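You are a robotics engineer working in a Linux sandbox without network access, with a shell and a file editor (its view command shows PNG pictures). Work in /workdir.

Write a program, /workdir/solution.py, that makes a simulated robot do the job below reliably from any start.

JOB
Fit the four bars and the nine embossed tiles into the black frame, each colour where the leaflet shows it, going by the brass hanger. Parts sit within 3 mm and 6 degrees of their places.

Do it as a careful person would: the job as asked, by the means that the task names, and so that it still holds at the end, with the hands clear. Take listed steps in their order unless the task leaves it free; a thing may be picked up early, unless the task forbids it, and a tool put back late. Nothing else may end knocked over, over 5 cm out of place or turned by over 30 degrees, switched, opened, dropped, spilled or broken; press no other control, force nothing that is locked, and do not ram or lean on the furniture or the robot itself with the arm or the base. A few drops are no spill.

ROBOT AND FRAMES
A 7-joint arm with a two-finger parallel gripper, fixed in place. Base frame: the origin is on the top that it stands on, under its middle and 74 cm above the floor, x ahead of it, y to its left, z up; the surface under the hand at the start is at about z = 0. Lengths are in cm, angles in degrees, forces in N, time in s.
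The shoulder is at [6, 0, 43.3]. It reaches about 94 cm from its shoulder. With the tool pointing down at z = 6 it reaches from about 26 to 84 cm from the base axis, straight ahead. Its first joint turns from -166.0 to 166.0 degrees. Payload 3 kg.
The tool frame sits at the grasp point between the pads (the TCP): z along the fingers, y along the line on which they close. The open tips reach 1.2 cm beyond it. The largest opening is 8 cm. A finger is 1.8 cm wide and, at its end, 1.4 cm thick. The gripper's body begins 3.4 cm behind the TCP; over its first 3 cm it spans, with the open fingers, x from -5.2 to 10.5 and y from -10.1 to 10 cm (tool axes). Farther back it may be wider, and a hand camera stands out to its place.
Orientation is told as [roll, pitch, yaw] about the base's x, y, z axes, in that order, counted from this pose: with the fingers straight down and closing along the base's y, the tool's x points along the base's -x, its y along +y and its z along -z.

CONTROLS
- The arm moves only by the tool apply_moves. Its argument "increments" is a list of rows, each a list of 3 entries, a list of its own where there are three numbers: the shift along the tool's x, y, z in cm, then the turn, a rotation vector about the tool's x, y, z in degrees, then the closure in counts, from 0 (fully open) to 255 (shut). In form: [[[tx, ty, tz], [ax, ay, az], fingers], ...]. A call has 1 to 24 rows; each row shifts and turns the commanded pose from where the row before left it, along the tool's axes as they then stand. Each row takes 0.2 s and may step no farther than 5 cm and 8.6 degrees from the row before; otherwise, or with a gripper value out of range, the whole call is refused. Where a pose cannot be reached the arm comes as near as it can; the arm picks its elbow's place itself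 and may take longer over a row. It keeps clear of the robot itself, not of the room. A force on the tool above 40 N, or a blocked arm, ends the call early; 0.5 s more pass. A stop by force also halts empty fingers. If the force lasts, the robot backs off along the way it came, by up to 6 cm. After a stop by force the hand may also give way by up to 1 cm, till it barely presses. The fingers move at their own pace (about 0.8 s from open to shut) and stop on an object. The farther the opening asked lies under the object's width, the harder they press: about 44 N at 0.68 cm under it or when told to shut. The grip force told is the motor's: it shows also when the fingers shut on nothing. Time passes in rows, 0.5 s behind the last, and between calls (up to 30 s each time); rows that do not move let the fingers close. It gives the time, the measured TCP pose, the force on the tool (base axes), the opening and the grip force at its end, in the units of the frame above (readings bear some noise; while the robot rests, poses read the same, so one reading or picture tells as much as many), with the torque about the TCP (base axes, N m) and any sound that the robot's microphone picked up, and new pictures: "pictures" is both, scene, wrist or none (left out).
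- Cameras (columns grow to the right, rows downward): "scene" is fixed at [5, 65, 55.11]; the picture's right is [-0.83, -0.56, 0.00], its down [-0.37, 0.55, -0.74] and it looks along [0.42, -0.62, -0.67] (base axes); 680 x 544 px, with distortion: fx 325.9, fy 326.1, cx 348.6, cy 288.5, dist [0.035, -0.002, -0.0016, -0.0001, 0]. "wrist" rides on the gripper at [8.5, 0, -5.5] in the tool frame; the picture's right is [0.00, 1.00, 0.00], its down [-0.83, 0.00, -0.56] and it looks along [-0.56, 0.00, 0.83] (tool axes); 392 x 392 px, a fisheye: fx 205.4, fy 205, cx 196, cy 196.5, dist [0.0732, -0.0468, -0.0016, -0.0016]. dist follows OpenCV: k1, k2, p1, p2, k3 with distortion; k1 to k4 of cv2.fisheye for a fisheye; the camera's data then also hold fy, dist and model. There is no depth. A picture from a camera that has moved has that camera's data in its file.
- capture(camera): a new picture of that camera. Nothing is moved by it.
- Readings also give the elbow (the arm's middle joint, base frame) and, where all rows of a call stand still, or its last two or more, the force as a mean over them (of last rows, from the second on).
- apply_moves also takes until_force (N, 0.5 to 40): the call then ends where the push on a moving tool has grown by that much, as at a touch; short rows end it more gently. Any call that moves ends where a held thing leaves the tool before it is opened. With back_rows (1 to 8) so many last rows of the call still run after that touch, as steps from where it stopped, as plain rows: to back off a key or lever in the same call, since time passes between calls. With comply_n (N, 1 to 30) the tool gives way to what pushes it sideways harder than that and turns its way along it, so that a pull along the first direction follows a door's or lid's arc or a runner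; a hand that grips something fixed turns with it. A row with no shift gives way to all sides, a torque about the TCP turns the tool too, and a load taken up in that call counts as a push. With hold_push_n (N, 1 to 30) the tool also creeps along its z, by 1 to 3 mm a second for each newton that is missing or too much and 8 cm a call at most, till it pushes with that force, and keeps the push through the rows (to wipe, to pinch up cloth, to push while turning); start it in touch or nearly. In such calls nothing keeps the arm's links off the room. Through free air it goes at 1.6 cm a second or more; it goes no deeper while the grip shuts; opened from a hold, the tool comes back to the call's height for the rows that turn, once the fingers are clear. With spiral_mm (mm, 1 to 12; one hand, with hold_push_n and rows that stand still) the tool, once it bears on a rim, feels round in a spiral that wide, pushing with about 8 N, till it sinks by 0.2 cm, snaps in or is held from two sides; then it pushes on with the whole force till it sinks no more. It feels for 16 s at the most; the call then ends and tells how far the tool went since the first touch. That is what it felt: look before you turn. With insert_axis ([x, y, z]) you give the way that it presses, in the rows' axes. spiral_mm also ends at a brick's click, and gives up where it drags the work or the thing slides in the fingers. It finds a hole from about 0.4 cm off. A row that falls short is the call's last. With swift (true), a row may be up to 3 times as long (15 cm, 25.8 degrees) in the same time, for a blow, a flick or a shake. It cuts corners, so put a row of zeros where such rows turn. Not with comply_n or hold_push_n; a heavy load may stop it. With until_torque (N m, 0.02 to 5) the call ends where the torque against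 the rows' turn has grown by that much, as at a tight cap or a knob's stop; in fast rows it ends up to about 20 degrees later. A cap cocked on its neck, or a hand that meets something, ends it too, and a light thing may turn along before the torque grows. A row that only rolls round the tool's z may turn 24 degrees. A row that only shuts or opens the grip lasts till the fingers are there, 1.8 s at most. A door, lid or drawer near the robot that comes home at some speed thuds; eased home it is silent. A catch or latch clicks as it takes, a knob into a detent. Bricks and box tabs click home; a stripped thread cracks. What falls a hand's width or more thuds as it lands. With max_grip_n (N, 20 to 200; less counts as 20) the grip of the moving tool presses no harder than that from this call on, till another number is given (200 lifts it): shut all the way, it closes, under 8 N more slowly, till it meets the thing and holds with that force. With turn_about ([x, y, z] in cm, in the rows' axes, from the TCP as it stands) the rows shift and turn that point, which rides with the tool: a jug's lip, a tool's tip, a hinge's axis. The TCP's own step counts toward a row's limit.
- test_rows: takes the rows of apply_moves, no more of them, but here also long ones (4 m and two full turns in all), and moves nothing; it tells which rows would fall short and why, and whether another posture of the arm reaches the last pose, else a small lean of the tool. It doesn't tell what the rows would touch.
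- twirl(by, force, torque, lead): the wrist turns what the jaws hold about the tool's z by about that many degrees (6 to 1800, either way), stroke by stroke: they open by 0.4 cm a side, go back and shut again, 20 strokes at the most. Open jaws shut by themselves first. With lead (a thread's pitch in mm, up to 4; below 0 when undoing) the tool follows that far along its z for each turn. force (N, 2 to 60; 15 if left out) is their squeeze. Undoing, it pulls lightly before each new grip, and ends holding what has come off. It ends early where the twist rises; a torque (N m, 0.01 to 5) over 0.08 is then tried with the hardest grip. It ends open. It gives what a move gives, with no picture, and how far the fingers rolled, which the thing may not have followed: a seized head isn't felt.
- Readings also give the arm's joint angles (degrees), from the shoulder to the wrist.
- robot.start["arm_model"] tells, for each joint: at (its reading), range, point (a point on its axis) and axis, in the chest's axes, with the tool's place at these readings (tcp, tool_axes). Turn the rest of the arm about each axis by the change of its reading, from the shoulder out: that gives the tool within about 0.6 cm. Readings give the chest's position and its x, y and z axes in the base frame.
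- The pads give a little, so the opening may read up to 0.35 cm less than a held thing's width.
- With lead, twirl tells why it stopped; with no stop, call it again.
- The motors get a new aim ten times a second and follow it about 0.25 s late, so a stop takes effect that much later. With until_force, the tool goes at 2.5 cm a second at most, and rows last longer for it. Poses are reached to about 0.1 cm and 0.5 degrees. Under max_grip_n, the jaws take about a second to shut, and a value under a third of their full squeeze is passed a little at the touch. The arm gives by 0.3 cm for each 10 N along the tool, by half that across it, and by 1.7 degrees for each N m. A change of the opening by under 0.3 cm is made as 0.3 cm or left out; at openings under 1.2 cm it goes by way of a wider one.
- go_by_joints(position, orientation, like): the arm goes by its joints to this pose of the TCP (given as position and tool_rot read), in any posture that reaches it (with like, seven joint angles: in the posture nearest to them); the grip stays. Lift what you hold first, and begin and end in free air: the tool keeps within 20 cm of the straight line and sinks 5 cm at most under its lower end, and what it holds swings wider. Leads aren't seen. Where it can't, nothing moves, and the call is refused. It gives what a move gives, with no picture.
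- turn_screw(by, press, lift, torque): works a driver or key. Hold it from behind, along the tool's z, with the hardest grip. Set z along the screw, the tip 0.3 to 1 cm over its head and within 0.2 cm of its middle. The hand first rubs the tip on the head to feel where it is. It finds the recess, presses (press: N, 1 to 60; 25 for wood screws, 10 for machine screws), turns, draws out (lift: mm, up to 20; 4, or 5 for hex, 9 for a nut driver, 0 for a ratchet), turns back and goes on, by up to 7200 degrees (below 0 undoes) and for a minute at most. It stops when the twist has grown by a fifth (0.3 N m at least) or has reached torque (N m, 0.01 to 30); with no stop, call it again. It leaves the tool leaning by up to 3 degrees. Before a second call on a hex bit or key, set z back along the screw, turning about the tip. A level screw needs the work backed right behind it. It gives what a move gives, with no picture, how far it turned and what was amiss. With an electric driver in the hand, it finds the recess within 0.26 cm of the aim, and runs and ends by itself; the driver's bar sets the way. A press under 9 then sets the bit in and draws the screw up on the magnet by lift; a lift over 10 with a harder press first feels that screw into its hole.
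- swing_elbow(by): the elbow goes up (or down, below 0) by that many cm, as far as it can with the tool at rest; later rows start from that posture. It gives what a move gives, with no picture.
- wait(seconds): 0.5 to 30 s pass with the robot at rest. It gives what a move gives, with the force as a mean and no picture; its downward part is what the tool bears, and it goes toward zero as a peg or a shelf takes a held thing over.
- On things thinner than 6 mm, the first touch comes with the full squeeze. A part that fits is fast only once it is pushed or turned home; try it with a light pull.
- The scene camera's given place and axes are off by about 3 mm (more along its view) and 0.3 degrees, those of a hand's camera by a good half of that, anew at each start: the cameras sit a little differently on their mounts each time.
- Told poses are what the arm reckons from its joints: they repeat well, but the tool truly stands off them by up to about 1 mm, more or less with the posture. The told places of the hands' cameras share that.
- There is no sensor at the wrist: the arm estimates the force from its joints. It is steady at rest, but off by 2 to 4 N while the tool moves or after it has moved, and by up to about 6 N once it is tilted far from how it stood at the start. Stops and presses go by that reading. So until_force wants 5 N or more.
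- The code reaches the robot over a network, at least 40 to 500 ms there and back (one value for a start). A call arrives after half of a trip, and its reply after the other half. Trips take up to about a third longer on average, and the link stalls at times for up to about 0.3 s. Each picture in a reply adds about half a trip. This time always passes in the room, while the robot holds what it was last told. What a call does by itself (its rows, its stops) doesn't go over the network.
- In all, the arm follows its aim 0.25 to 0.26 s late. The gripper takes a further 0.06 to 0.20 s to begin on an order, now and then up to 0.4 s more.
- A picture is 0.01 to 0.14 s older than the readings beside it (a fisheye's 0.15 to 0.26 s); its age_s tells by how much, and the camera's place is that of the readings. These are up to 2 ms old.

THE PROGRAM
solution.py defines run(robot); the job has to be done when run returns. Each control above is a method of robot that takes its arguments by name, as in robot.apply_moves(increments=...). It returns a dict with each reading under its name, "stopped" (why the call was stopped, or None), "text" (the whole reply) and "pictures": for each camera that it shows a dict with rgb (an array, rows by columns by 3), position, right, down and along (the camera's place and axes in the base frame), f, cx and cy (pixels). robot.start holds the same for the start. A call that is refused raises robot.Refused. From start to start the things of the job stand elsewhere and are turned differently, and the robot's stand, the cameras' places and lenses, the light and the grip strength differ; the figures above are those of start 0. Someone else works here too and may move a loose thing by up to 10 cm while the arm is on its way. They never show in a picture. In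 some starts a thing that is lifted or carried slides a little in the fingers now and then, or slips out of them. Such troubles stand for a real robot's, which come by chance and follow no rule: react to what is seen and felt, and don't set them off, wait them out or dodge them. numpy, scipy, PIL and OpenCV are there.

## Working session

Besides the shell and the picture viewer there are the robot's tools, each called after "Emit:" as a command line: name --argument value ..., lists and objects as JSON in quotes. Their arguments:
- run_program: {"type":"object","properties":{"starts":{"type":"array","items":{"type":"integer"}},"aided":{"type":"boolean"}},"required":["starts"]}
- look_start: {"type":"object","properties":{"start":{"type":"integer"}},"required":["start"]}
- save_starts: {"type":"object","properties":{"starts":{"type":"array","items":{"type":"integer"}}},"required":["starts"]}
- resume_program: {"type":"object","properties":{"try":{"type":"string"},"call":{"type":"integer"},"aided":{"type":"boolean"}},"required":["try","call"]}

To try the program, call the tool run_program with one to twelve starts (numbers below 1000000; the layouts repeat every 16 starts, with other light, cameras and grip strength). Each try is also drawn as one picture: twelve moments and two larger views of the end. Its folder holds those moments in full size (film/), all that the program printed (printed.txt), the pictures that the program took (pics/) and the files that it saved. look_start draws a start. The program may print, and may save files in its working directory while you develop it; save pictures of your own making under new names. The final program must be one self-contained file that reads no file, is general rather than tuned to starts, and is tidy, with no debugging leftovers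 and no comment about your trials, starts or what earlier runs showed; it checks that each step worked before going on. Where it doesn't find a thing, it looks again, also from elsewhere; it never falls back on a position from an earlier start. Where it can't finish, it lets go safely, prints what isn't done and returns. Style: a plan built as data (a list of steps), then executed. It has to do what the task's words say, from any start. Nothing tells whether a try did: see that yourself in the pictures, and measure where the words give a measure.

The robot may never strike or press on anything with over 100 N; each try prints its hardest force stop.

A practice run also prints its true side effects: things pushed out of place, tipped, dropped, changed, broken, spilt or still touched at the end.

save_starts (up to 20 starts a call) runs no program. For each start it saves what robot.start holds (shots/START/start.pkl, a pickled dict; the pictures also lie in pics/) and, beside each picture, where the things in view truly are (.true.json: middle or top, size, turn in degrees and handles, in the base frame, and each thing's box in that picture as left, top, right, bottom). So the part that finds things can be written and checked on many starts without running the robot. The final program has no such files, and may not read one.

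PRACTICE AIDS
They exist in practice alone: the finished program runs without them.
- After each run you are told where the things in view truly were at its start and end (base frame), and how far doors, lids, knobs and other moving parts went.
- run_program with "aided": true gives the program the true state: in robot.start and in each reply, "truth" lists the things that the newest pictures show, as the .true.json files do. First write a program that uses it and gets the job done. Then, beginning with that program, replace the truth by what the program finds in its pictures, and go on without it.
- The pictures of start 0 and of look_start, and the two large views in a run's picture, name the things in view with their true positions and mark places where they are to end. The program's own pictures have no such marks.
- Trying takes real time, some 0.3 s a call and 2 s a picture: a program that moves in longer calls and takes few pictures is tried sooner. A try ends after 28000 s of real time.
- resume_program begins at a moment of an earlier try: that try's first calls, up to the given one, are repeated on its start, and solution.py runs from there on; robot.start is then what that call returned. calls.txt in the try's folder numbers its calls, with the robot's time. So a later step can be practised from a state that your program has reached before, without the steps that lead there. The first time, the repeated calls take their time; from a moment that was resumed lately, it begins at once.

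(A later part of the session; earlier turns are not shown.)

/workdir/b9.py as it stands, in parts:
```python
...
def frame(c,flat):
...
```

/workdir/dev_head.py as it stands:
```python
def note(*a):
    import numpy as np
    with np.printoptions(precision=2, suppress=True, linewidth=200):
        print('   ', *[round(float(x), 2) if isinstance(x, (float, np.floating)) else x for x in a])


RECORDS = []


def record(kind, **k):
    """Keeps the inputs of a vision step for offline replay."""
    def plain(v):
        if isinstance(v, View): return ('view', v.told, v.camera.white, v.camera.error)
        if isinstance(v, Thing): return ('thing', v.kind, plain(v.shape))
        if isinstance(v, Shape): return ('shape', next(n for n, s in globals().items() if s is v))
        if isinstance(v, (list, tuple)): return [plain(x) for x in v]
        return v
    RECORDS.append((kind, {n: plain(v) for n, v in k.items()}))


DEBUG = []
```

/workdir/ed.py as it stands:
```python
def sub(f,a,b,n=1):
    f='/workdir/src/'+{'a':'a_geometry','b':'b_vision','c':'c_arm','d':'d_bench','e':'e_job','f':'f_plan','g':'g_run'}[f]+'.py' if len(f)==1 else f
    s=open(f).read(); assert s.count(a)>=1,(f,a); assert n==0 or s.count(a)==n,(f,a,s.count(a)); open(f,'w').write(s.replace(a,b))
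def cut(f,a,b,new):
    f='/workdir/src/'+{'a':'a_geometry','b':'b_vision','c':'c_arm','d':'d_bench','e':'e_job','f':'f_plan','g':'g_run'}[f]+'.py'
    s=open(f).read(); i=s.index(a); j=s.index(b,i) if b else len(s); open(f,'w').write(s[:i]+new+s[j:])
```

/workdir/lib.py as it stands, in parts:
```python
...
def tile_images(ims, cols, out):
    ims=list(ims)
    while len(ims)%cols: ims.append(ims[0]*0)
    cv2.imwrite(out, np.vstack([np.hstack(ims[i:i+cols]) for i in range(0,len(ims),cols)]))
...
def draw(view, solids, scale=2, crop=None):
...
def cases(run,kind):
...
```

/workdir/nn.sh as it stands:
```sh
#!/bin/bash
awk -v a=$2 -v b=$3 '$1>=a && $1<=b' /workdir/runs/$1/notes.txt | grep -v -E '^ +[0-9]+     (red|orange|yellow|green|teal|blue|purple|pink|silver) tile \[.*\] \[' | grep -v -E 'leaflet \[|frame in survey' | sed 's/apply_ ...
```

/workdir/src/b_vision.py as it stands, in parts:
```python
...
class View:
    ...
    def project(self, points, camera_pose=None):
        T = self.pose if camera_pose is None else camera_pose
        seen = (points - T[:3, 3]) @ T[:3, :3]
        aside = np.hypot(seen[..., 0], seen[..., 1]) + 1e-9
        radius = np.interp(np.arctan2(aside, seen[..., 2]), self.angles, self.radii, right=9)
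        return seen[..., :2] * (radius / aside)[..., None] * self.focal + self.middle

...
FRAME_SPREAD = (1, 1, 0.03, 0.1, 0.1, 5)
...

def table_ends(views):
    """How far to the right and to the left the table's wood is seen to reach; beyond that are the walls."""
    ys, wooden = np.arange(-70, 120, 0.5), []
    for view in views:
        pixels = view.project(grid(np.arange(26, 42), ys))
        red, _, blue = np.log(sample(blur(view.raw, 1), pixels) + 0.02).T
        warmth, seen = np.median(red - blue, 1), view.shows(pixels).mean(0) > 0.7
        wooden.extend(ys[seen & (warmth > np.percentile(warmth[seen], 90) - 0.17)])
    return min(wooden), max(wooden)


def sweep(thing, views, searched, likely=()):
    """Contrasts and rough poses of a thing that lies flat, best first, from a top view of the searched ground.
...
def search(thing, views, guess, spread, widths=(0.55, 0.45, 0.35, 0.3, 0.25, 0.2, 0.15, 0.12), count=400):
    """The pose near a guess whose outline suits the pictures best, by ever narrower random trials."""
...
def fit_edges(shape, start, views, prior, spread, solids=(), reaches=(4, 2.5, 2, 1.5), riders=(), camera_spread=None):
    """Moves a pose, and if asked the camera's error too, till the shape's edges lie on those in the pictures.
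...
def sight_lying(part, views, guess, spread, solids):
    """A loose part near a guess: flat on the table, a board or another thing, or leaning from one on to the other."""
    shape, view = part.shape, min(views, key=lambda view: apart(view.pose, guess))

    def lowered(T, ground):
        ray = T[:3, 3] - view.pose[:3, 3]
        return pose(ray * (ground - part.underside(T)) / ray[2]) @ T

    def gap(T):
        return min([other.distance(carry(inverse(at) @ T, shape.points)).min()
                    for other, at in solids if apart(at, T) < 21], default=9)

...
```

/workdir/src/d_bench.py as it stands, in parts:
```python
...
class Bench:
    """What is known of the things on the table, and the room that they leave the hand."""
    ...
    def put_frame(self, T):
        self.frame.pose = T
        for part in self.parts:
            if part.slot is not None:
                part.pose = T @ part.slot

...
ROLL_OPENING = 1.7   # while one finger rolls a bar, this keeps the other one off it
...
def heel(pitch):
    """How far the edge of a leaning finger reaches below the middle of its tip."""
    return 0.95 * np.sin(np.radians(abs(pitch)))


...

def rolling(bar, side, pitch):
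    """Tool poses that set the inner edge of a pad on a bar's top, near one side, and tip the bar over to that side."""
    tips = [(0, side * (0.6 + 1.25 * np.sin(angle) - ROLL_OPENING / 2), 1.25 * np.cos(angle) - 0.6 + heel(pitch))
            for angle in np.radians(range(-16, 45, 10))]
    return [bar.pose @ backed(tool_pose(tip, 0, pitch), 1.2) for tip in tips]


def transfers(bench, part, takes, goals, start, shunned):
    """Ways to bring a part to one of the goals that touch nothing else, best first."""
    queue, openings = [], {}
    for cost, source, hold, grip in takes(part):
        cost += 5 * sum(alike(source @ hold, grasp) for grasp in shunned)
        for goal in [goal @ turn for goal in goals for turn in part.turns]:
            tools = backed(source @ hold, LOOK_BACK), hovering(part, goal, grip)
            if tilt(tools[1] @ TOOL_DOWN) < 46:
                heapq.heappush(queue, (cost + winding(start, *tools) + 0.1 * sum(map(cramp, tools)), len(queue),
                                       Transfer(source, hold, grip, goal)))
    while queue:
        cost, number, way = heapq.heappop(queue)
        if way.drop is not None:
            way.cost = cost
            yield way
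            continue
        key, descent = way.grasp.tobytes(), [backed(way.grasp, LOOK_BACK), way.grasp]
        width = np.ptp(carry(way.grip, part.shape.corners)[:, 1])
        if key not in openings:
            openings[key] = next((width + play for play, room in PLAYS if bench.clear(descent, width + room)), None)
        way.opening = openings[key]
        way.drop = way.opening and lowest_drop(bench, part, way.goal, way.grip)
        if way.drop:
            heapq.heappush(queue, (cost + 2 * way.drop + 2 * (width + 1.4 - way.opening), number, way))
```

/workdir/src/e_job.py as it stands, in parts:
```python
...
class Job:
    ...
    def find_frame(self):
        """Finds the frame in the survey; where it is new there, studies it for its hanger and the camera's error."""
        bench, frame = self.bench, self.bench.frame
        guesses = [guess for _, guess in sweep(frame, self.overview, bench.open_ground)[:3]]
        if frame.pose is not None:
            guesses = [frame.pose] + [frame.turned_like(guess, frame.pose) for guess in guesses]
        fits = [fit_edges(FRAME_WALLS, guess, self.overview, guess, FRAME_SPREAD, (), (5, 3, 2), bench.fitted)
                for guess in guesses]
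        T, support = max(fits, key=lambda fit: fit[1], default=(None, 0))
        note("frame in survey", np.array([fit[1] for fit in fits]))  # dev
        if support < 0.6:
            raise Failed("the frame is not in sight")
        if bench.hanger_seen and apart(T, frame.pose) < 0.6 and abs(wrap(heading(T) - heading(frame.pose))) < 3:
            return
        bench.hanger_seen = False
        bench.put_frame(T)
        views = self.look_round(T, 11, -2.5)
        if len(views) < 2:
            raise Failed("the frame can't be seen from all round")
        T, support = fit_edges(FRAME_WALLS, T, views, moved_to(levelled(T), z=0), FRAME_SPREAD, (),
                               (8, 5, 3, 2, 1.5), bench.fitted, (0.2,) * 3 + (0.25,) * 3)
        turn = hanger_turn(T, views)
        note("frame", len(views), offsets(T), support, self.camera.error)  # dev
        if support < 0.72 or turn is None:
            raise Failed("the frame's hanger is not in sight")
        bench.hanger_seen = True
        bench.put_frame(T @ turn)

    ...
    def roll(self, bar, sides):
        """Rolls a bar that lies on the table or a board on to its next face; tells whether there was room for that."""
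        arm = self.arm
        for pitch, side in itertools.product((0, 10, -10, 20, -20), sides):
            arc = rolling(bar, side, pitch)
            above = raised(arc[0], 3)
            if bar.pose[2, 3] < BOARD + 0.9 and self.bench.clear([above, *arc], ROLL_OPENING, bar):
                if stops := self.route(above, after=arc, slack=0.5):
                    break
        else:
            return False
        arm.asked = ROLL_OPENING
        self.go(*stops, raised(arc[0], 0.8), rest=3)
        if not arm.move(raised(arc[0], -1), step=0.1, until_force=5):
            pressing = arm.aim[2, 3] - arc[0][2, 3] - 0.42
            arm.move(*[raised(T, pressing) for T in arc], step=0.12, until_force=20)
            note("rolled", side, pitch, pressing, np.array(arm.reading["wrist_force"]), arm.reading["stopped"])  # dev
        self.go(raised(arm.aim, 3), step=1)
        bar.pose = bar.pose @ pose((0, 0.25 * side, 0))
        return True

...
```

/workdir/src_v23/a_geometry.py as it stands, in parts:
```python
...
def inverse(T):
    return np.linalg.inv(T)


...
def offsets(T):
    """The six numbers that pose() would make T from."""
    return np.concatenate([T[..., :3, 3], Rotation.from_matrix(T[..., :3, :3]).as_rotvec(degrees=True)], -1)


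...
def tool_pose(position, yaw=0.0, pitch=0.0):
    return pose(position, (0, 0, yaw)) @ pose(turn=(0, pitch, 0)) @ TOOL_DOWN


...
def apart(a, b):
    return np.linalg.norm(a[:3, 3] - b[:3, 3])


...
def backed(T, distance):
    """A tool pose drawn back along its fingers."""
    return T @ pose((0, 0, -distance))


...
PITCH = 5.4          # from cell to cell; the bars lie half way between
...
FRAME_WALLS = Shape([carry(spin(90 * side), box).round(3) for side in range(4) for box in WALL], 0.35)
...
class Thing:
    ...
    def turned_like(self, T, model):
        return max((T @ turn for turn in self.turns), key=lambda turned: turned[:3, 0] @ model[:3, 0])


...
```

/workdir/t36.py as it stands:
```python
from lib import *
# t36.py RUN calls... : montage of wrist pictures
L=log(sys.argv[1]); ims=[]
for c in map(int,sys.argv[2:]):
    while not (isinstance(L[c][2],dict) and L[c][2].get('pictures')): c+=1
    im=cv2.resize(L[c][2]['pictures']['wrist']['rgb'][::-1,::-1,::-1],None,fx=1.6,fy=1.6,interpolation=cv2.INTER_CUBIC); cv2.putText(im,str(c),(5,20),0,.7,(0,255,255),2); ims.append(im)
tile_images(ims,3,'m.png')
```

```bash
cd /workdir; cat > rr.sh <<'EOF'
#!/bin/bash
for r in "$@"; do echo $r; grep -E "SIDES|rolled|END|CRASH|notches|Trouble|staging" $r/notes.txt | grep -v "on purpose" | awk '/notches/{n=$0; next} /SIDES/{sub(/.*notches/,"",n); print $0, n; next} {print}' | sed 's/   */ /g; s/true tilt/t/; s/SIDES//' | cut -c1-200; done
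EOF
chmod +x rr.sh; ./rr.sh runs/031_*
```

```text
runs/031_start12
 21  dark [] t 5 todo [1, 0] [1.64 1.64 2.38 2.21]
 25 rolled 1 0 -0.13 [2.3 1.2 0. ] None
 29  dark [-1] t 90 todo [0] [0.16 1.08 0.11 2.46]
 42  dark [1] t 90 todo [] [1.72 0.18 1.99 0.14]
 46 rolled 1 0 -0.18 [-0.2 2.2 -1.6] None
 50  dark [] t 5 todo [] [1.53 1.72 2.08 1.76]
 73  dark [] t 0 todo [-1, 0] [1.66 1.93 2.76 2.77]
 77 rolled -1 -20 -0.4 [ 1.4 1.4 -0.7] None
 81  dark [1] t 90 todo [0] [1.97 0.07 2.98 0.07]
 95  dark [1] t 90 todo [] [2.01 0.25 2.48 0.08]
 99 rolled 1 0 -0.38 [1. 1.5 0.7] None
 103  dark [] t 0 todo [] [2.33 2.36 2.57 2.6 ]
 128  pale [] t 0 todo [1, 0] [0.18 0.1 0.06 0.04]
 132 rolled 1 -20 -0.4 [ 2.5 1.6 -0.7] None
 136  pale [-1] t 90 todo [0] [2.31 0.05 3.18 0.08]
 146 Trouble at 'fit the first pale bar': the frame is not in sight
 159  pale [-1] t 90 todo [] [2.04 0.08 3.04 0.03]
 163 rolled -1 20 -0.43 [ 3.8 0.7 -1.3] None
 167  pale [] t 0 todo [] [0.2 0.22 0.06 0.03]
 190  pale [] t 0 todo [-1, -1, 0] [0.18 0.3 0.04 0.04]
 194 rolled -1 -20 -0.39 [ 1.5 0.8 -0.8] None
 198  pale [1] t 90 todo [-1, 0] [0.13 2.5 0.05 2.49]
 202 rolled -1 0 -0.39 [0.9 1.7 0.1] None
 206  pale [-1, 1] t 180 todo [0] [1.4 1.4 1.8 1.9]
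 220  pale [-1, 1] t 180 todo [] [1.53 1.55 2.02 2. ]
 224 rolled -1 20 -0.42 [ 1. 2.3 -1.8] None
 228  pale [-1] t 90 todo [] [1.79 0.37 3.18 0.05]
 232 rolled -1 0 -0.38 [ 0.5 2.4 -0.7] None
 236  pale [] t 0 todo [] [0.14 0.21 0.05 0.05]
 259 END [] [('dark bar', 0, [32.2, 27.0, 1.2]), ('dark bar', 0, [26.8, 26.8, 1.2]), ('pale bar', 0, [29.4, 29.6, 1.2]), ('pale bar', 0, [29.5, 24.2, 1.2])]
runs/031_start7
 21  dark [] t 0 todo [1, 0] [2.29 2.26 3.2 3.21]
 25 rolled 1 -20 -0.43 [ 0.2 -0.5 -1.3] None
 30  dark [-1] t 90 todo [0] [0.09 2.02 0.04 3.08]
 44  dark [-1] t 90 todo [] [0.14 2.02 0.04 2.94]
 48 rolled -1 0 -0.34 [ 2.3 0. -0.5] None
 52  dark [] t 0 todo [] [2.54 2.55 2.96 2.95]
 74  dark [] t 0 todo [1, 1, 0] [0.88 0.86 1.97 2.26]
 74 staging dark bar square_takes
 74 staging pale bar square_takes
 74 staging pale bar square_takes
 74 Trouble at 'fit the second dark bar': the dark bar could not be taken where it lay
 88  dark [] t 0 todo [1, 0] [1.09 1.08 2.23 2.26]
 88 staging dark bar square_takes
 88 staging pale bar square_takes
 88 staging pale bar square_takes
 88 Trouble at 'fit the second dark bar': the dark bar could not be taken where it lay
 105  dark [] t 0 todo [0] [0.99 1.04 2.16 2.21]
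 122  dark [] t 0 todo [] [0.86 1.01 2.42 2.54]
 152  pale [] t 0 todo [1, 0] [0.12 0.11 0.02 0.02]
 156 rolled 1 10 -0.39 [0. 1.5 0.7] None
 160  pale [-1] t 90 todo [0] [2.02 0.04 2.44 0.07]
 174  pale [-1] t 90 todo [-1, -1, 0] [1.73 0.17 2.58 0.07]
 178 rolled -1 20 -0.38 [0. 1.7 1.2] None
 182  pale [] t 0 todo [-1, 0] [0.1 0.08 0.02 0.02]
 186 rolled -1 20 -0.38 [0.6 1.8 0.2] None
 190  pale [1] t 90 todo [0] [0.08 2.03 0.02 2.65]
 204  pale [1] t 90 todo [] [0.09 2.04 0.07 2.86]
 208 rolled 1 0 -0.37 [-0.6 0.5 0.9] None
 212  pale [] t 0 todo [] [0.13 0.1 0.02 0.04]
 235  pale [] t 0 todo [] [0.12 0.11 0.05 0.03]
 255 END [] [('dark bar', 0, [31.3, 35.7, 1.2]), ('dark bar', 0, [25.9, 35.1, 1.2]), ('pale bar', 0, [28.3, 38.0, 1.2]), ('pale bar', 0, [28.9, 32.7, 1.2])]
runs/031_start9
 21  dark [] t 0 todo [1, 0] [2.22 2.32 2.46 2.73]
 25 rolled 1 0 -0.36 [ 1.3 -0.7 -0.6] None
 29  dark [-1] t 90 todo [0] [0.24 2.25 0.04 2.93]
 43  dark [-1] t 90 todo [] [0.18 2.25 0.04 2.74]
 47 rolled -1 20 -0.41 [ 0.6 -0.5 -1.9] None
 51  dark [] t 0 todo [] [2.32 2.39 2.76 2.69]
 73  dark [] t 0 todo [1, 1, 0] [1.66 2.07 1.94 2.17]
 77 rolled 1 20 -0.4 [ 0.3 -1.1 -0.1] None
 81  dark [-1] t 90 todo [1, 0] [0.29 2.36 0.06 2.49]
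 85 rolled 1 -20 -0.41 [ 0.3 0.4 -0.8] None
 89  dark [-1, 1] t 180 todo [0] [0.25 0.03 0.03 0.03]
 103  dark [-1, 1] t 180 todo [] [0.21 0.07 0.05 0.04]
 107 rolled -1 20 -0.41 [-0.5 0.6 0.1] None
 111  dark [-1] t 90 todo [] [0.28 2. 0.07 2.21]
 115 rolled -1 0 -0.36 [ 1.2 0.2 -0.7] None
 119  dark [] t 0 todo [] [1.75 1.86 2.39 2.57]
 143  pale [] t 0 todo [-1, 0] [0.15 0.14 0.03 0.02]
 147 rolled -1 -10 -0.38 [ 1.1 0. -0.1] None
 151  pale [1] t 90 todo [0] [0.13 1.96 0.03 2.6 ]
 166  pale [1] t 90 todo [1, 0] [0.11 1.84 0.03 2.54]
 170 rolled 1 10 -0.39 [ 0. -0.2 0.2] None
 174  pale [] t 0 todo [0] [0.13 0.05 0.03 0.01]
 189  pale [] t 0 todo [] [0.16 0.12 0.03 0.02]
 214  pale [] t 0 todo [] [0.02 0.02 0.22 0.22]
 234 END [] [('dark bar', 0, [31.1, 37.5, 1.2]), ('dark bar', 0, [30.7, 32.1, 1.2]), ('pale bar', 0, [28.2, 35.0, 1.2]), ('pale bar', 0, [33.6, 34.6, 1.2])]
```

```bash
cd /workdir; grep -h "frame in survey" runs/03[01]*/notes.txt | sed 's/  */ /g' | awk '{printf "%s | ", $0} END {print ""}' | sed 's/frame in survey//g'; export OMP_NUM_THREADS=1; python3 t36.py 031_start12 140 142 144 146; ./nn.sh 031_start12 136 160
```

```text
 5  [0.93 0.29 0.34] |  46  [0.92 0.92 0.2 0.29] |  108  [0.91 0.91 0.36 0.14] |  159  [0.93 0.93 0.64 0.48] |  180  [0.93 0.93 0.67 0.52] |  5  [0.91 0.3 0.24] |  39  [0.87 0.87 0.32 0.27] |  91  [0.94 0.94 0.28 0.23] |  168  [0.91 0.91 0.25 0.22] |  231  [0.9 0.9 0.23 0.24] |  5  [0.9 0.35 0.37] |  39  [0.91 0.91 0.41 0.32] |  102  [0.93 0.93 0.41 0.27] |  115  [0.92 0.93 0.4 0.2 ] |  160  [0.93 0.93 0.24 0.7 ] |  214  [0.95 0.95 0.65 0.17] |  5  [0.72 0.22 0.19] |  38  [0.66 0.66 0.19 0.22] |  91  [0.67 0.68 0.33 0.34] |  146  [0.6 0.6 0.21 0.19] |  155  [0.63 0.62 0.22 0.24] |  216  [0.68 0.68 0.2 0.2 ] |  5  [0.92 0.28 0.31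] |  40  [0.92 0.92 0.34 0.3 ] |  84  [0.93 0.93 0.28 0.45] |  98  [0.93 0.93 0.4 0.25] |  115  [0.92 0.92 0.41 0.28] |  170  [0.94 0.94 0.22 0.25] |  200  [0.93 0.93 0.23 0.57] |  5  [0.9 0.36 0.31] |  39  [0.91 0.91 0.4 0.31] |  99  [0.92 0.92 0.4 0.31] |  161  [0.93 0.93 0.17 0.61] |  184  [0.93 0.93 0.19 0.69] | 
 136 seen [ 0.03 0.37 -0. 0. -0. 1.73] 0.0 0.86 [ 67. 42. 2. 114. -3. 23. -24.]
 136 notches [2.31 0.05 3.18 0.08]
 136 SIDES pale [-1] true tilt 90 todo [0]
 136 Trouble at 'fit the first pale bar': on purpose
 146 Trouble at 'fit the first pale bar': the frame is not in sight
 155 pale bar [38.67 59.78 1.38 0. -0. 74.25] [0.33 0.25]
 155 pale bar [27.31 54.84 1.4 -0. 0. 97.04] [0.25 0.13]
 157 pale bar [0. 0. 0.9 0. 0. 0. ] 2.6 0.05 326.2
 159 seen [ 0.08 0.14 0. 0. 0. -0.58] 0.0 0.86 [ 69. 42. -0. 115. 1. 23. -29.]
 159 notches [2.04 0.08 3.04 0.03]
 159 SIDES pale [-1] true tilt 90 todo []
```

View /workdir/m.png

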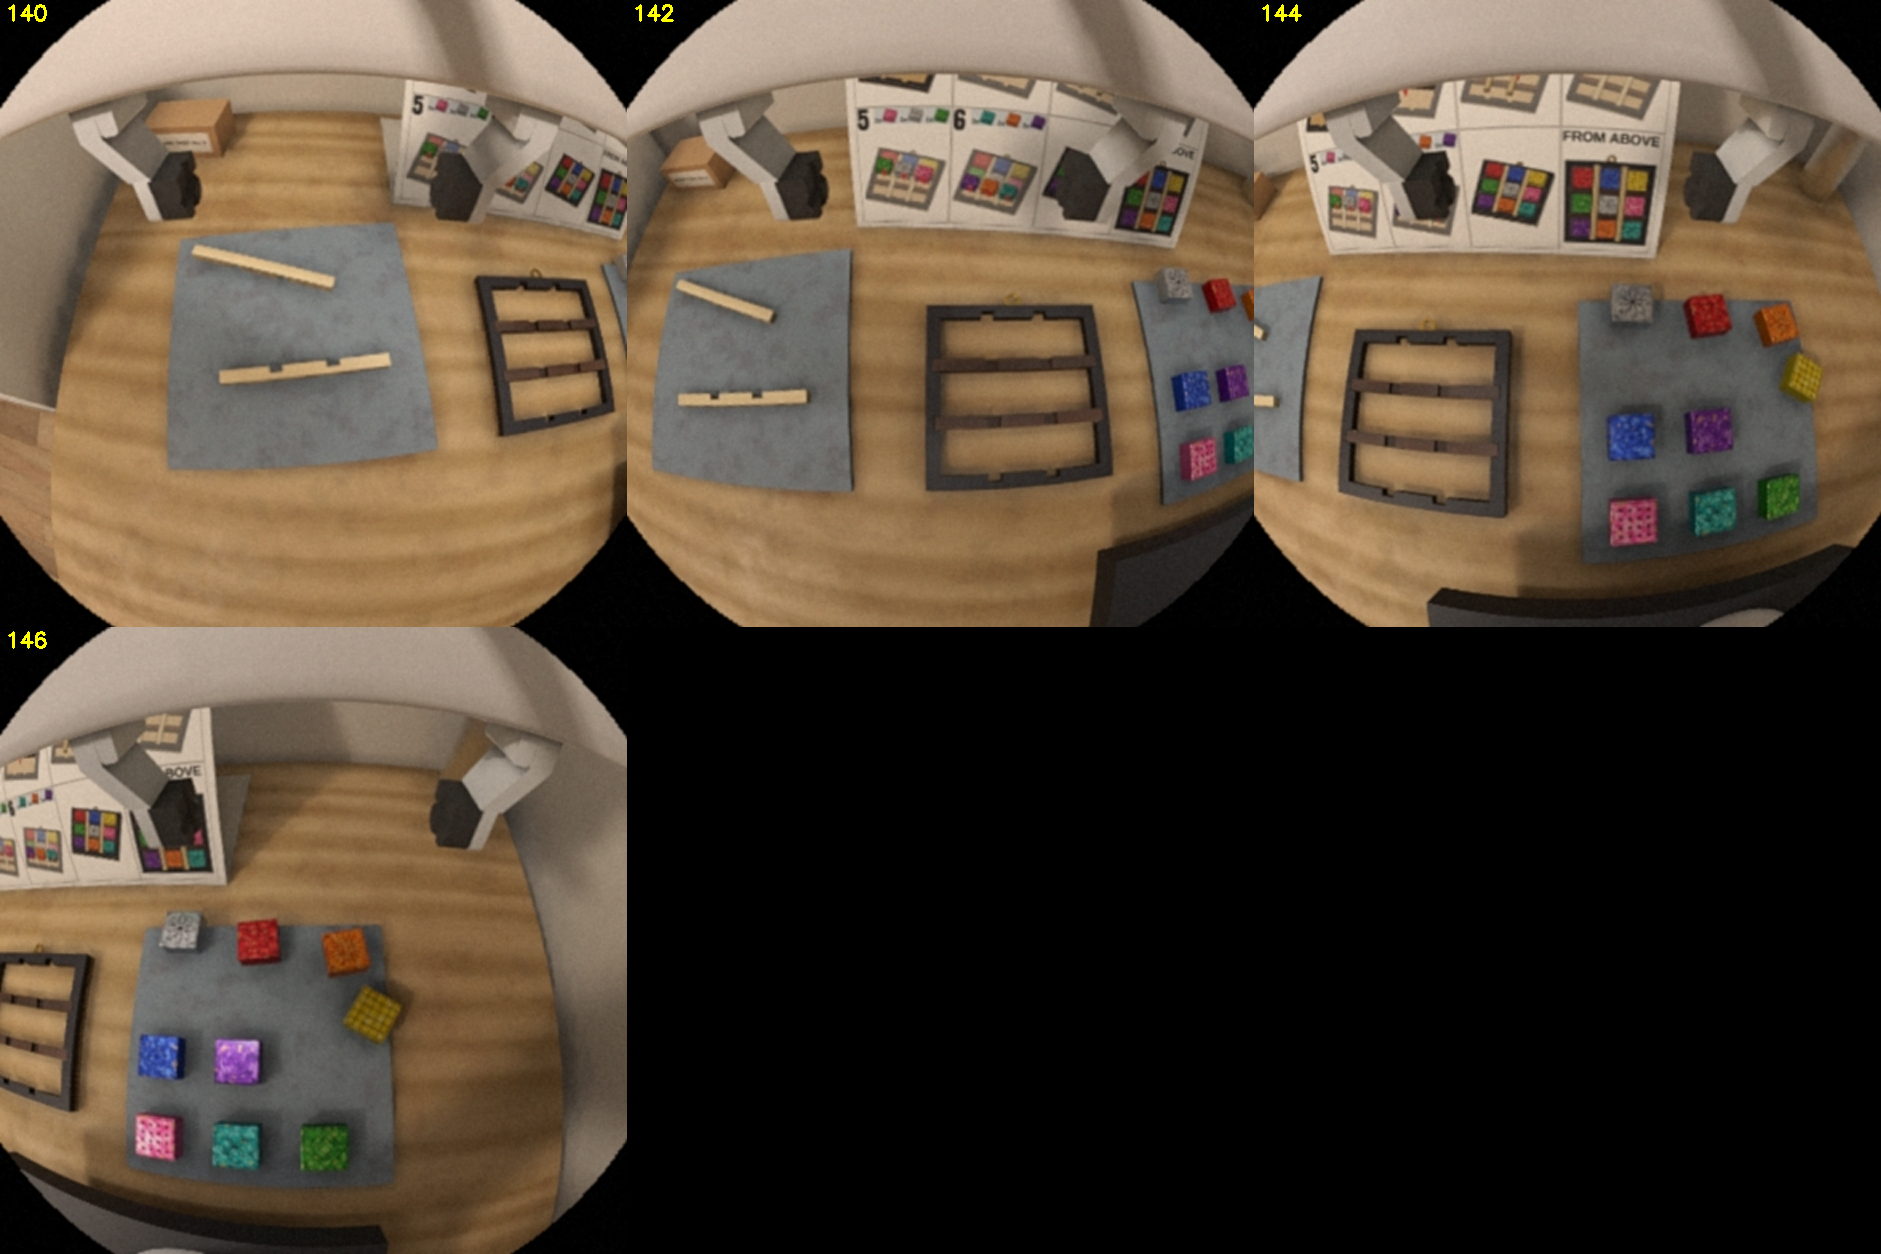

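```bash
cd /workdir; export OMP_NUM_THREADS=1; for r in runs/0{13,14,15,16,17,18,19,20,21,22,23,24}_*; do echo -n "${r#runs/} "; grep -h "frame in survey" $r/notes.txt | sed 's/.*\[//; s/ .*//' | sort -n | head -1; done 2>/dev/null | sort -k2 -n | head -30 | tr '\n' '|'; echo; grep -E "^ +[0-9]+     frame [0-9]" runs/031_start12/notes.txt; grep -E "^ +[0-9]+       frame \[" runs/031_start12/notes.txt | cut -c1-90
cat > t47.py <<'EOF'
from lib import *
cs=list(cases(sys.argv[1],'survey')); c=cs[int(sys.argv[2])]
b=Bench(); b.frame.pose=c.frame
for p,s in zip(b.parts,c.slots): p.slot=s
b.put_frame(c.frame)
for vs in [c.views]+[[v] for v in c.views]:
    T,s=fit_edges(FRAME_WALLS,c.frame,vs,c.frame,FRAME_SPREAD,(),(5,3,2),b.fitted); print(offsets(inverse(c.frame)@T),round(s,2))
ims=[]
for v in c.views:
    p=v.project(c.frame[None,:3,3])[0]; x,y=np.clip(p-80,0,392-160).astype(int)
    ims.append(draw(v,[(FRAME_WALLS,c.frame)],5,(x,y,160,160)))
tile_images(ims,2,'m.png')
EOF
python3 t47.py 031_start12 3
```

```text
024_start68 0.3|017_start19 0.46|016_start21 0.55|014_start6 0.63|016_start19 0.72|016_start16 0.77|014_start4 0.78|022_start3 0.79|017_start17 0.81|023_start1 0.82|015_start30 0.83|019_start53 0.83|019_start56 0.85|019_start57 0.85|019_start61 0.85|023_start8 0.85|024_start66 0.85|014_start1 0.86|023_start3 0.87|023_start6 0.87|018_start32 0.89|022_start8 0.89|024_start65 0.89|014_start8 0.9|015_start25 0.9|015_start26 0.9|015_start28 0.9|018_start34 0.9|019_start58 0.9|021_start4 0.9|
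  13     frame 4 [28.48 26.24  0.   -0.01 -0.13  0.62] 0.96 [ 0.07 -0.28 -0.08 -0.    0.01  0.05]
  59       frame [ 0.02 -0.03 -0.    0.02  0.11  0.08] 0.93
  70       frame [ 0.27  0.14  0.   -0.04  0.01 -0.03] 0.93
 111       frame [-0.04 -0.03  0.02  0.1   0.03  0.01] 0.9
 125       frame [ 0.27  0.18 -0.01 -0.01  0.01 -0.14] 0.94
 176       frame [-0.06 -0.02  0.   -0.05 -0.1   0.06] 0.91
 187       frame [ 0.32  0.21  0.   -0.02 -0.03  0.11] 0.94
 244       frame [-0.    0.02  0.02  0.    0.04  0.08] 0.92
 258       frame [ 0.4   0.15 -0.01  0.16 -0.01  0.22] 0.96
[ 0.05 -0.05 -0.06  0.06 -0.06 -0.04] 0.63
[ 0.32 -0.16 -0.   -0.01  0.    0.07] 0.86
[ 0.18 -0.06 -0.01 -0.01 -0.03 -0.01] 0.9
[ 0.03 -0.05 -0.02 -0.   -0.02 -0.06] 0.96
[-0.15 -0.03  0.    0.05 -0.05 -0.08] 0.97
```

View /workdir/m.png

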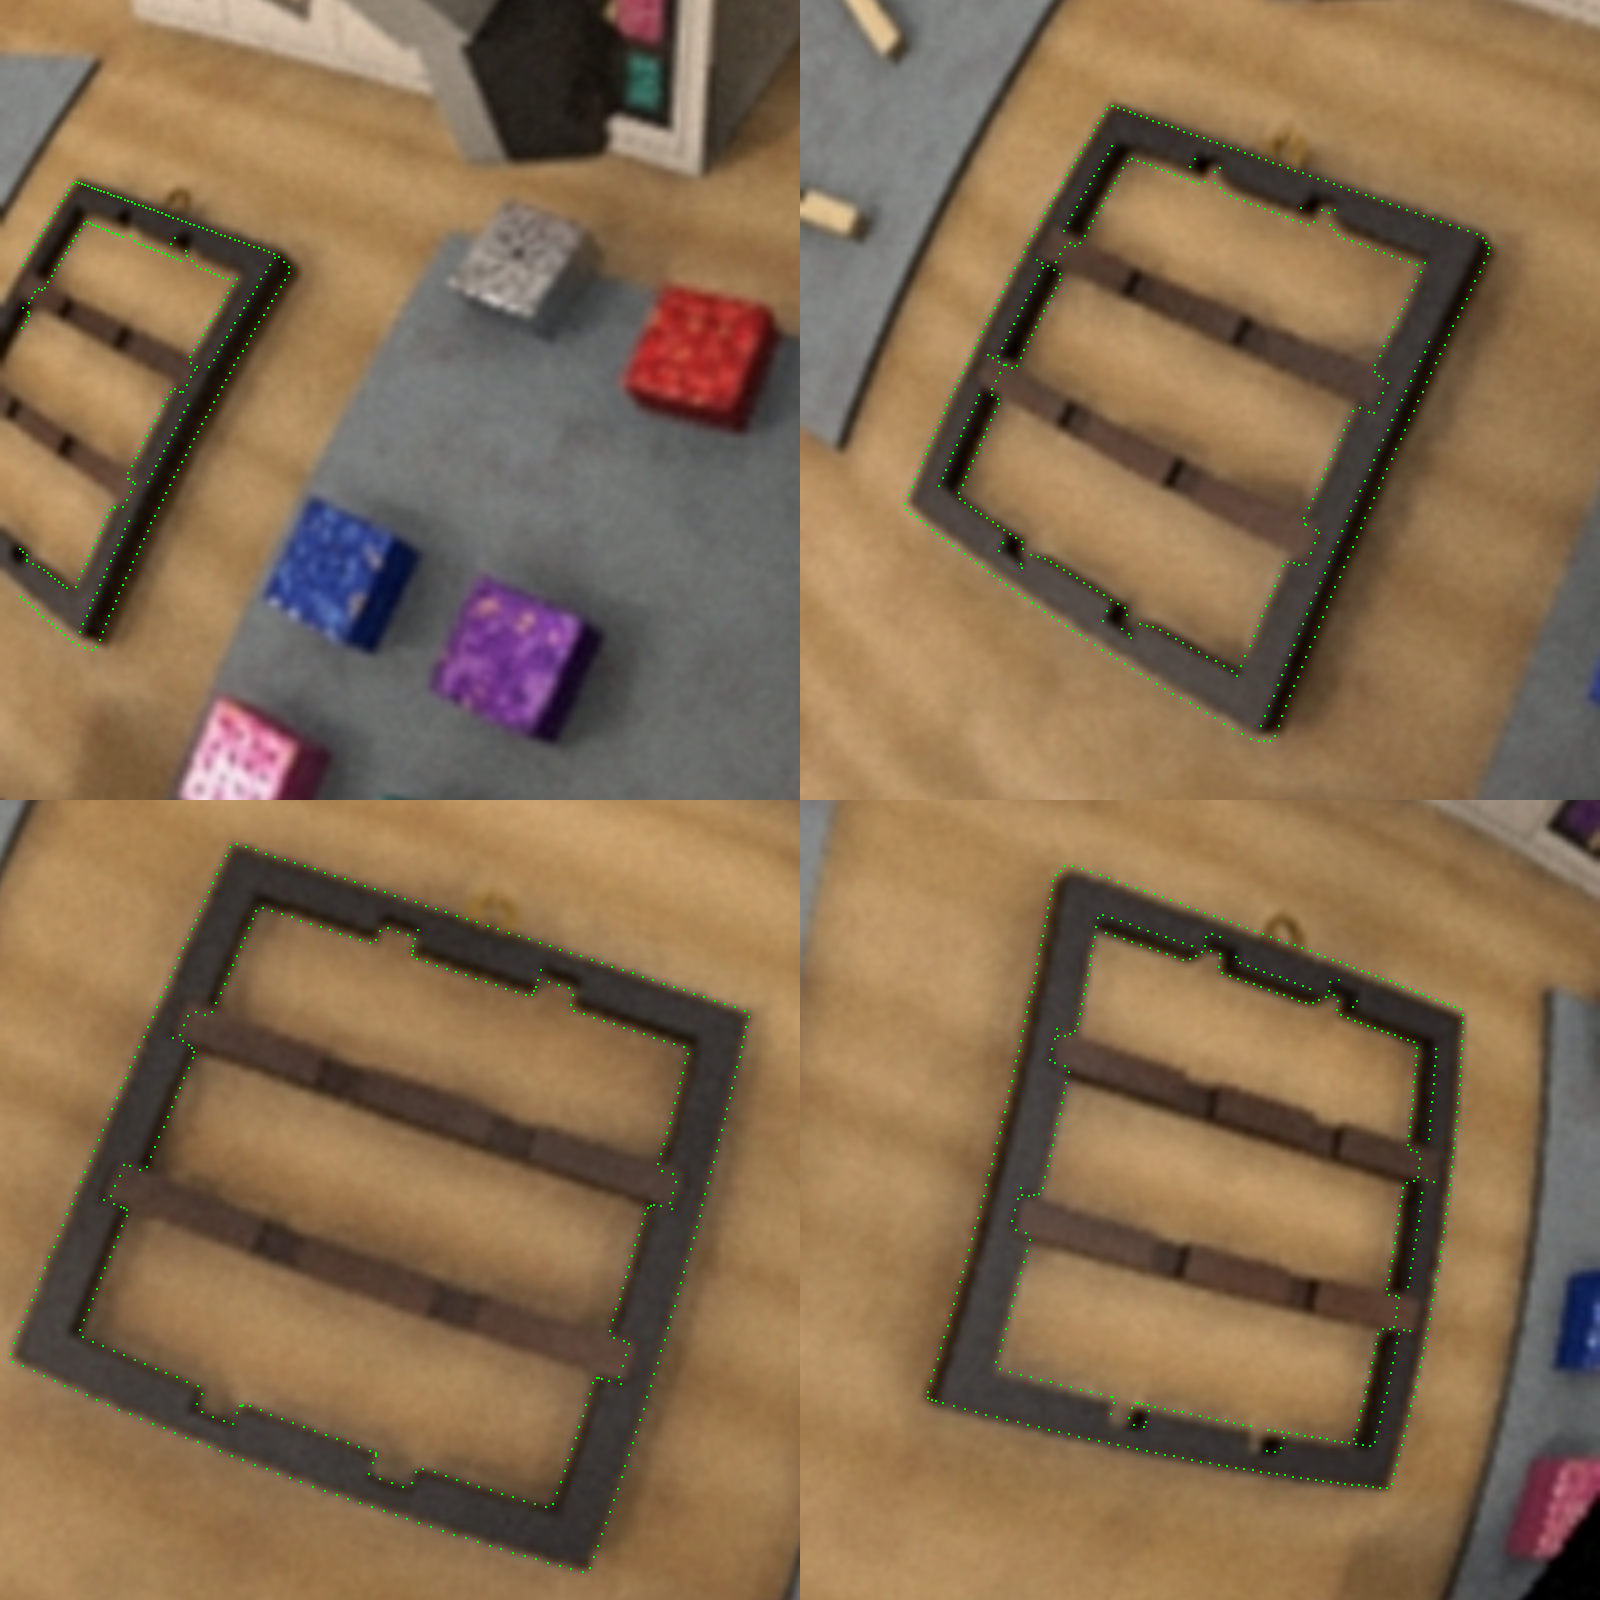

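```bash
cd /workdir; export OMP_NUM_THREADS=1; cat > t48.py <<'EOF'
from lib import *
for run in sys.argv[1:]:
    run=run.split('/')[-1]
    try: cs=list(cases(run,'survey'))
    except Exception as e: print(run,'skip'); continue
    for k,c in enumerate(cs[:3]):
        b=Bench(); b.frame.pose=c.frame; b.leaflet.pose=c.leaflet
        for p,s in zip(b.parts,c.slots): p.slot=s
        b.put_frame(c.frame)
        if k==0:
            for v in c.views: v.camera.error=np.zeros(6)
        gs=[b.frame.turned_like(g,c.frame) for _,g in sweep(b.frame,c.views,b.open_ground)[:3]]
        out=[]
        for n in (4,2,1):
            fits=[fit_edges(FRAME_WALLS,g,sorted(c.views,key=lambda v:apart(v.pose,g))[:n],g,FRAME_SPREAD,(),(5,3,2),b.fitted) for g in gs]
            good=[s for T,s in fits if apart(T,c.frame)<0.8]; bad=[s for T,s in fits if apart(T,c.frame)>=0.8]
            T=max(fits,key=lambda f:f[1])[0]
            out+=[max(good,default=0),max(bad,default=0),apart(T,c.frame)]
        print(run,k,len(b.fitted),np.array(out),flush=True)
EOF
(python3 t48.py runs/019_* runs/031_start12 runs/016_start21 runs/017_start19 > o1.txt 2>&1 &) ; python3 t48.py runs/024_* runs/014_start6 runs/023_* > o2.txt 2>&1; sleep 10; cat o1.txt o2.txt | cut -c5-
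```

```text
start49 0 0 [0.94 0.41 0.19 0.96 0.41 0.19 0.94 0.42 0.19]
start51 0 0 [0.92 0.36 0.2  0.98 0.36 0.19 0.99 0.34 0.2 ]
start52 0 0 [0.93 0.33 0.13 0.95 0.33 0.12 0.94 0.38 0.06]
start53 0 0 [0.83 0.27 0.2  0.97 0.28 0.15 0.98 0.28 0.19]
start54 0 0 [0.93 0.42 0.31 0.96 0.41 0.3  0.96 0.41 0.24]
start56 0 0 [0.91 0.36 0.34 0.96 0.36 0.35 0.95 0.36 0.34]
start56 1 7 [0.85 0.54 0.07 0.9  0.57 0.06 0.9  0.59 0.06]
start56 2 12 [0.92 0.56 0.07 0.97 0.57 0.08 0.97 0.57 0.06]
start57 0 0 [0.85 0.31 0.26 0.94 0.31 0.22 0.95 0.33 0.28]
start58 0 0 [0.9  0.34 0.13 0.92 0.31 0.13 0.89 0.32 0.06]
start60 0 0 [0.95 0.3  0.08 0.98 0.29 0.06 0.98 0.3  0.07]
start60 1 10 [0.91 0.3  0.35 0.98 0.29 0.33 0.97 0.27 0.33]
start60 2 13 [0.94 0.54 0.37 0.99 0.59 0.36 0.97 0.53 0.35]
start61 0 0 [0.92 0.28 0.2  0.96 0.46 0.22 0.96 0.53 0.2 ]
start61 1 0 [0.87 0.28 0.04 0.91 0.29 0.05 0.89 0.3  0.05]
start61 2 8 [0.93 0.19 0.1  0.96 0.16 0.08 0.97 0.16 0.05]
start62 0 0 [0.95 0.32 0.11 0.98 0.28 0.1  0.98 0.28 0.08]
start62 1 8 [0.92 0.47 0.01 0.97 0.48 0.05 0.98 0.45 0.03]
start63 0 0 [0.95 0.35 0.34 0.97 0.33 0.34 0.97 0.36 0.32]
start63 1 3 [0.94 0.29 0.06 0.98 0.28 0.09 0.97 0.25 0.06]
start12 0 0 [0.72 0.22 0.36 0.94 0.3  0.38 0.97 0.26 0.31]
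start12 1 0 [0.66 0.22 0.11 0.9  0.3  0.09 0.98 0.31 0.08]
start12 2 1 [0.68 0.34 0.05 0.93 0.35 0.05 0.96 0.41 0.05]
start21 0 0 [0.92 0.37 0.3  0.97 0.32 0.28 0.97 0.38 0.21]
start21 1 0 [0.88 0.41 0.08 0.94 0.37 0.09 0.93 0.33 0.1 ]
start21 2 1 [0.93 0.29 0.08 0.94 0.27 0.05 0.93 0.27 0.08]
start19 0 0 [0.87 0.28 0.2  0.93 0.32 0.23 0.98 0.32 0.16]
start19 1 0 [0.86 0.44 0.11 0.94 0.45 0.12 0.96 0.5  0.08]
start19 2 1 [0.9  0.31 0.07 0.94 0.27 0.06 0.94 0.26 0.07]
start64 0 0 [0.93 0.34 0.1  0.95 0.42 0.09 0.95 0.38 0.08]
start65 0 0 [0.89 0.38 0.43 0.92 0.39 0.4  0.87 0.37 0.26]
start66 0 0 [0.93 0.36 0.22 0.97 0.34 0.2  0.98 0.31 0.16]
start66 1 1 [0.92 0.38 0.03 0.96 0.38 0.06 0.96 0.39 0.05]
start66 2 2 [0.92 0.61 0.36 0.95 0.63 0.37 0.94 0.58 0.37]
start67 0 0 [0.94 0.35 0.24 0.98 0.32 0.23 0.97 0.3  0.15]
start68 0 0 [0.91 0.32 0.22 0.97 0.3  0.22 0.97 0.31 0.23]
start68 1 12 [0.77 0.44 0.04 0.86 0.51 0.04 0.87 0.46 0.01]
start68 2 12 [0.82 0.34 0.05 0.87 0.35 0.05 0.89 0.31 0.05]
start69 0 0 [0.92 0.32 0.2  0.97 0.3  0.22 0.97 0.31 0.18]
start70 0 0 [0.93 0.42 0.05 0.96 0.42 0.05 0.97 0.42 0.01]
start71 0 0 [0.92 0.29 0.37 0.97 0.28 0.35 0.96 0.3  0.35]
start72 0 0 [0.9  0.26 0.35 0.95 0.26 0.34 0.95 0.23 0.26]
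start73 0 0 [0.91 0.27 0.18 0.93 0.26 0.18 0.98 0.32 0.16]
start73 1 3 [0.95 0.7  0.15 0.98 0.64 0.12 0.98 0.59 0.13]
start74 0 0 [0.93 0.36 0.18 0.94 0.33 0.18 0.93 0.37 0.1 ]
start74 1 3 [0.94 0.63 0.06 0.95 0.61 0.06 0.95 0.6  0.06]
start75 0 0 [0.95 0.23 0.16 0.98 0.5  0.13 0.96 0.54 0.12]
start6 0 0 [0.94 0.43 0.23 0.97 0.42 0.22 0.97 0.45 0.18]
start6 1 1 [0.93 0.51 0.05 0.97 0.51 0.08 0.97 0.46 0.05]
start6 2 3 [0.94 0.63 0.08 0.98 0.65 0.08 0.97 0.62 0.06]
start1 0 0 [0.84 0.4  0.35 0.92 0.43 0.33 0.88 0.42 0.32]
start1 1 6 [0.92 0.53 0.1  0.93 0.55 0.1  0.98 0.61 0.08]
start1 2 7 [0.85 0.2  0.11 0.9  0.2  0.09 0.9  0.22 0.08]
start3 0 0 [0.95 0.37 0.24 0.99 0.36 0.22 0.99 0.33 0.22]
start3 1 4 [0.87 0.41 0.07 0.91 0.42 0.09 0.9  0.41 0.08]
start3 2 5 [0.94 0.6  0.04 0.96 0.58 0.05 0.97 0.57 0.01]
start6 0 0 [0.94 0.44 0.22 0.96 0.41 0.21 0.96 0.45 0.15]
start6 1 4 [0.91 0.66 0.07 0.96 0.67 0.07 0.96 0.64 0.06]
start6 2 6 [0.9  0.63 0.08 0.98 0.65 0.07 0.98 0.62 0.09]
start8 0 0 [0.92 0.37 0.06 0.97 0.37 0.06 0.96 0.38 0.05]
start8 1 4 [0.91 0.66 0.04 0.96 0.67 0.05 0.96 0.68 0.01]
start8 2 5 [0.94 0.65 0.09 0.95 0.64 0.09 0.96 0.67 0.11]
```

```bash
cd /workdir; cat > e_tmp.py <<'EOF'
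from ed import *
cut('d','def rolling(bar','def transfers(','''def rolling(bar, side, shift, pitch):
    """Tool poses that set the inner edge of a pad on a bar's top, near one side, and tip the bar over to that side."""
    tips = [(shift, side * (0.6 + 1.25 * np.sin(angle) - ROLL_OPENING / 2), 1.25 * np.cos(angle) - 0.6 + heel(pitch))
            for angle in np.radians(range(-16, 45, 10))]
    return [bar.pose @ backed(tool_pose(tip, 0, pitch), 1.2) for tip in tips]


''')
sub('e','''        for pitch, side in itertools.product((0, 10, -10, 20, -20), sides):
            arc = rolling(bar, side, pitch)
''','''        for shift, pitch, side in itertools.product((0, PITCH, -PITCH), (0, 10, -10, 20, -20), sides):
            arc = rolling(bar, side, shift, pitch)
''')
sub('e','note("rolled", side, pitch,','note("rolled", side, shift, pitch,')
sub('e','''        fits = [fit_edges(FRAME_WALLS, guess, self.overview, guess, FRAME_SPREAD, (), (5, 3, 2), bench.fitted)
                for guess in guesses]
''','''        fits = [fit_edges(FRAME_WALLS, guess, nearest_first(self.overview, guess)[:2], guess, FRAME_SPREAD, (),
                          (5, 3, 2), bench.fitted) for guess in guesses]
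''')
sub('b','''    shape, view = part.shape, min(views, key=lambda view: apart(view.pose, guess))
''','''    shape, view = part.shape, nearest_first(views, guess)[0]
''')
sub('b','''def table_ends(views):''','''def nearest_first(views, T):
    return sorted(views, key=lambda view: apart(view.pose, T))


def table_ends(views):''')
EOF
python3 e_tmp.py; rm e_tmp.py
cat > t49.py <<'EOF'
import re,glob,numpy as np,collections,sys
S=collections.defaultdict(list)
def nums(s): return [float(x) for x in s.split()]
for f in [f for p in sys.argv[1:] for f in glob.glob(f'runs/{p}/notes.txt')]:
    r=f.split('/')[1][1:].replace('_start','s')
    for l in open(f):
        at=r+':'+l.split()[0] if l.strip() else ''
        if m:=re.search(r' leaflet \[.*\] ([\d.]+)',l): S['leaflet >.6'].append((float(m[1]),at))
        elif m:=re.search(r' frame \d \[.*?\] ([\d.]+)',l): S['calib >.72'].append((float(m[1]),at))
        elif m:=re.search(r' hanger \[(.*?)\]',l): v=sorted(nums(m[1])); S['hanger best >.08'].append((v[-1],at)); S['hanger ratio >2.5'].append((round(v[-1]/max(v[-2],.01),1),at))
        elif m:=re.search(r' cells \[(.*?)\] ([\d.]+) ([\d.]+)',l): S['cells >.3'].append((sorted(nums(m[1]))[1],at)); S['stripes >0'].append((round(float(m[2])-float(m[3]),2),at))
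        elif m:=re.search(r'   frame \[.*\] ([\d.]+)',l): S['see_frame >.66'].append((float(m[1]),at))
        elif m:=re.search(r'  grip \[.*?\] \[(.*?)\]',l): S['grip >.12'].append((max(nums(m[1])),at))
        elif m:=re.search(r'  seen \[.*?\] [\d.]+ ([\d.]+)',l): S['seen >.2'].append((float(m[1]),at))
        elif m:=re.search(r'     (\w+) (tile|bar) \[[^\]]*\] \[([^\]]+)\]$',l): S['survey '+(m[1] if m[2]=='bar' or m[1] in('silver','orange','yellow') else 'tile')].append((max(nums(m[3])),at))
for k,v in S.items():
    v.sort(); print(k,len(v),'median',v[len(v)//2][0],' '.join(f'{a}@{b}' for a,b in v[:7]))
EOF
python3 t49.py '01[5-9]_*' '024_*' '03[01]_*'
```

```text
leaflet >.6 262 median 0.96 0.81@16s16:517 0.82@31s12:5 0.89@17s17:5 0.9@31s12:146 0.9@31s12:216 0.91@31s12:38 0.92@15s30:281
hanger best >.08 106 median 0.37 0.04@15s27:11 0.06@15s27:27 0.09@15s29:11 0.1@15s25:13 0.1@15s31:13 0.11@15s28:13 0.15@15s30:13
hanger ratio >2.5 106 median 23.0 2.5@15s31:13 3.0@15s29:11 4.0@15s27:11 5.0@15s25:13 5.5@15s28:13 6.0@15s27:27 7.5@15s30:13
calib >.72 55 median 0.97 0.81@16s21:710 0.88@24s68:373 0.91@17s19:530 0.94@16s21:13 0.94@18s36:13 0.94@19s61:11 0.94@24s64:13
survey tile 1047 median 0.57 0.25@18s36:77 0.28@15s27:27 0.28@15s31:109 0.3@24s66:742 0.31@18s43:246 0.31@24s75:14 0.31@31s7:200
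survey orange 229 median 0.51 0.14@19s56:476 0.15@19s56:436 0.16@19s56:360 0.17@19s56:347 0.17@19s56:400 0.18@19s56:489 0.19@19s56:374
survey yellow 134 median 0.35 0.12@31s7:200 0.14@18s39:13 0.14@31s7:13 0.14@31s7:98 0.16@30s5:13 0.16@31s7:84 0.17@16s21:13
survey dark 146 median 0.42 0.23@24s64:13 0.24@19s57:13 0.25@17s19:103 0.26@16s21:109 0.26@31s12:38 0.28@19s54:13 0.28@19s61:36
survey pale 231 median 0.32 0.17@16s16:223 0.17@24s68:13 0.2@17s17:267 0.2@30s2:180 0.2@31s12:216 0.21@18s36:77 0.21@30s5:168
survey silver 200 median 0.31 0.11@15s26:13 0.12@19s61:262 0.12@30s5:91 0.15@16s19:532 0.15@16s19:548 0.15@16s21:109 0.15@16s21:487
cells >.3 51 median 0.99 0.97@15s27:39 0.97@18s45:14 0.98@15s22:17 0.98@19s53:17 0.98@19s62:17 0.98@24s68:17 0.99@15s28:17
stripes >0 51 median 0.4 0.26@24s75:17 0.3@16s16:16 0.3@18s39:17 0.31@19s54:17 0.33@19s57:17 0.34@24s67:18 0.35@19s51:18
seen >.2 814 median 0.72 0.0@17s19:134 0.0@19s63:87 0.05@19s56:378 0.06@19s56:404 0.07@19s56:364 0.07@19s56:467 0.08@19s56:391
grip >.12 718 median 0.6 0.01@16s19:209 0.01@16s21:337 0.02@16s16:148 0.02@16s16:34 0.02@16s21:203 0.03@16s16:213 0.03@16s19:106
see_frame >.66 1428 median 0.92 0.38@17s19:504 0.54@19s60:330 0.56@19s61:388 0.63@19s60:249 0.69@15s28:345 0.69@18s45:373 0.7@24s67:321
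```

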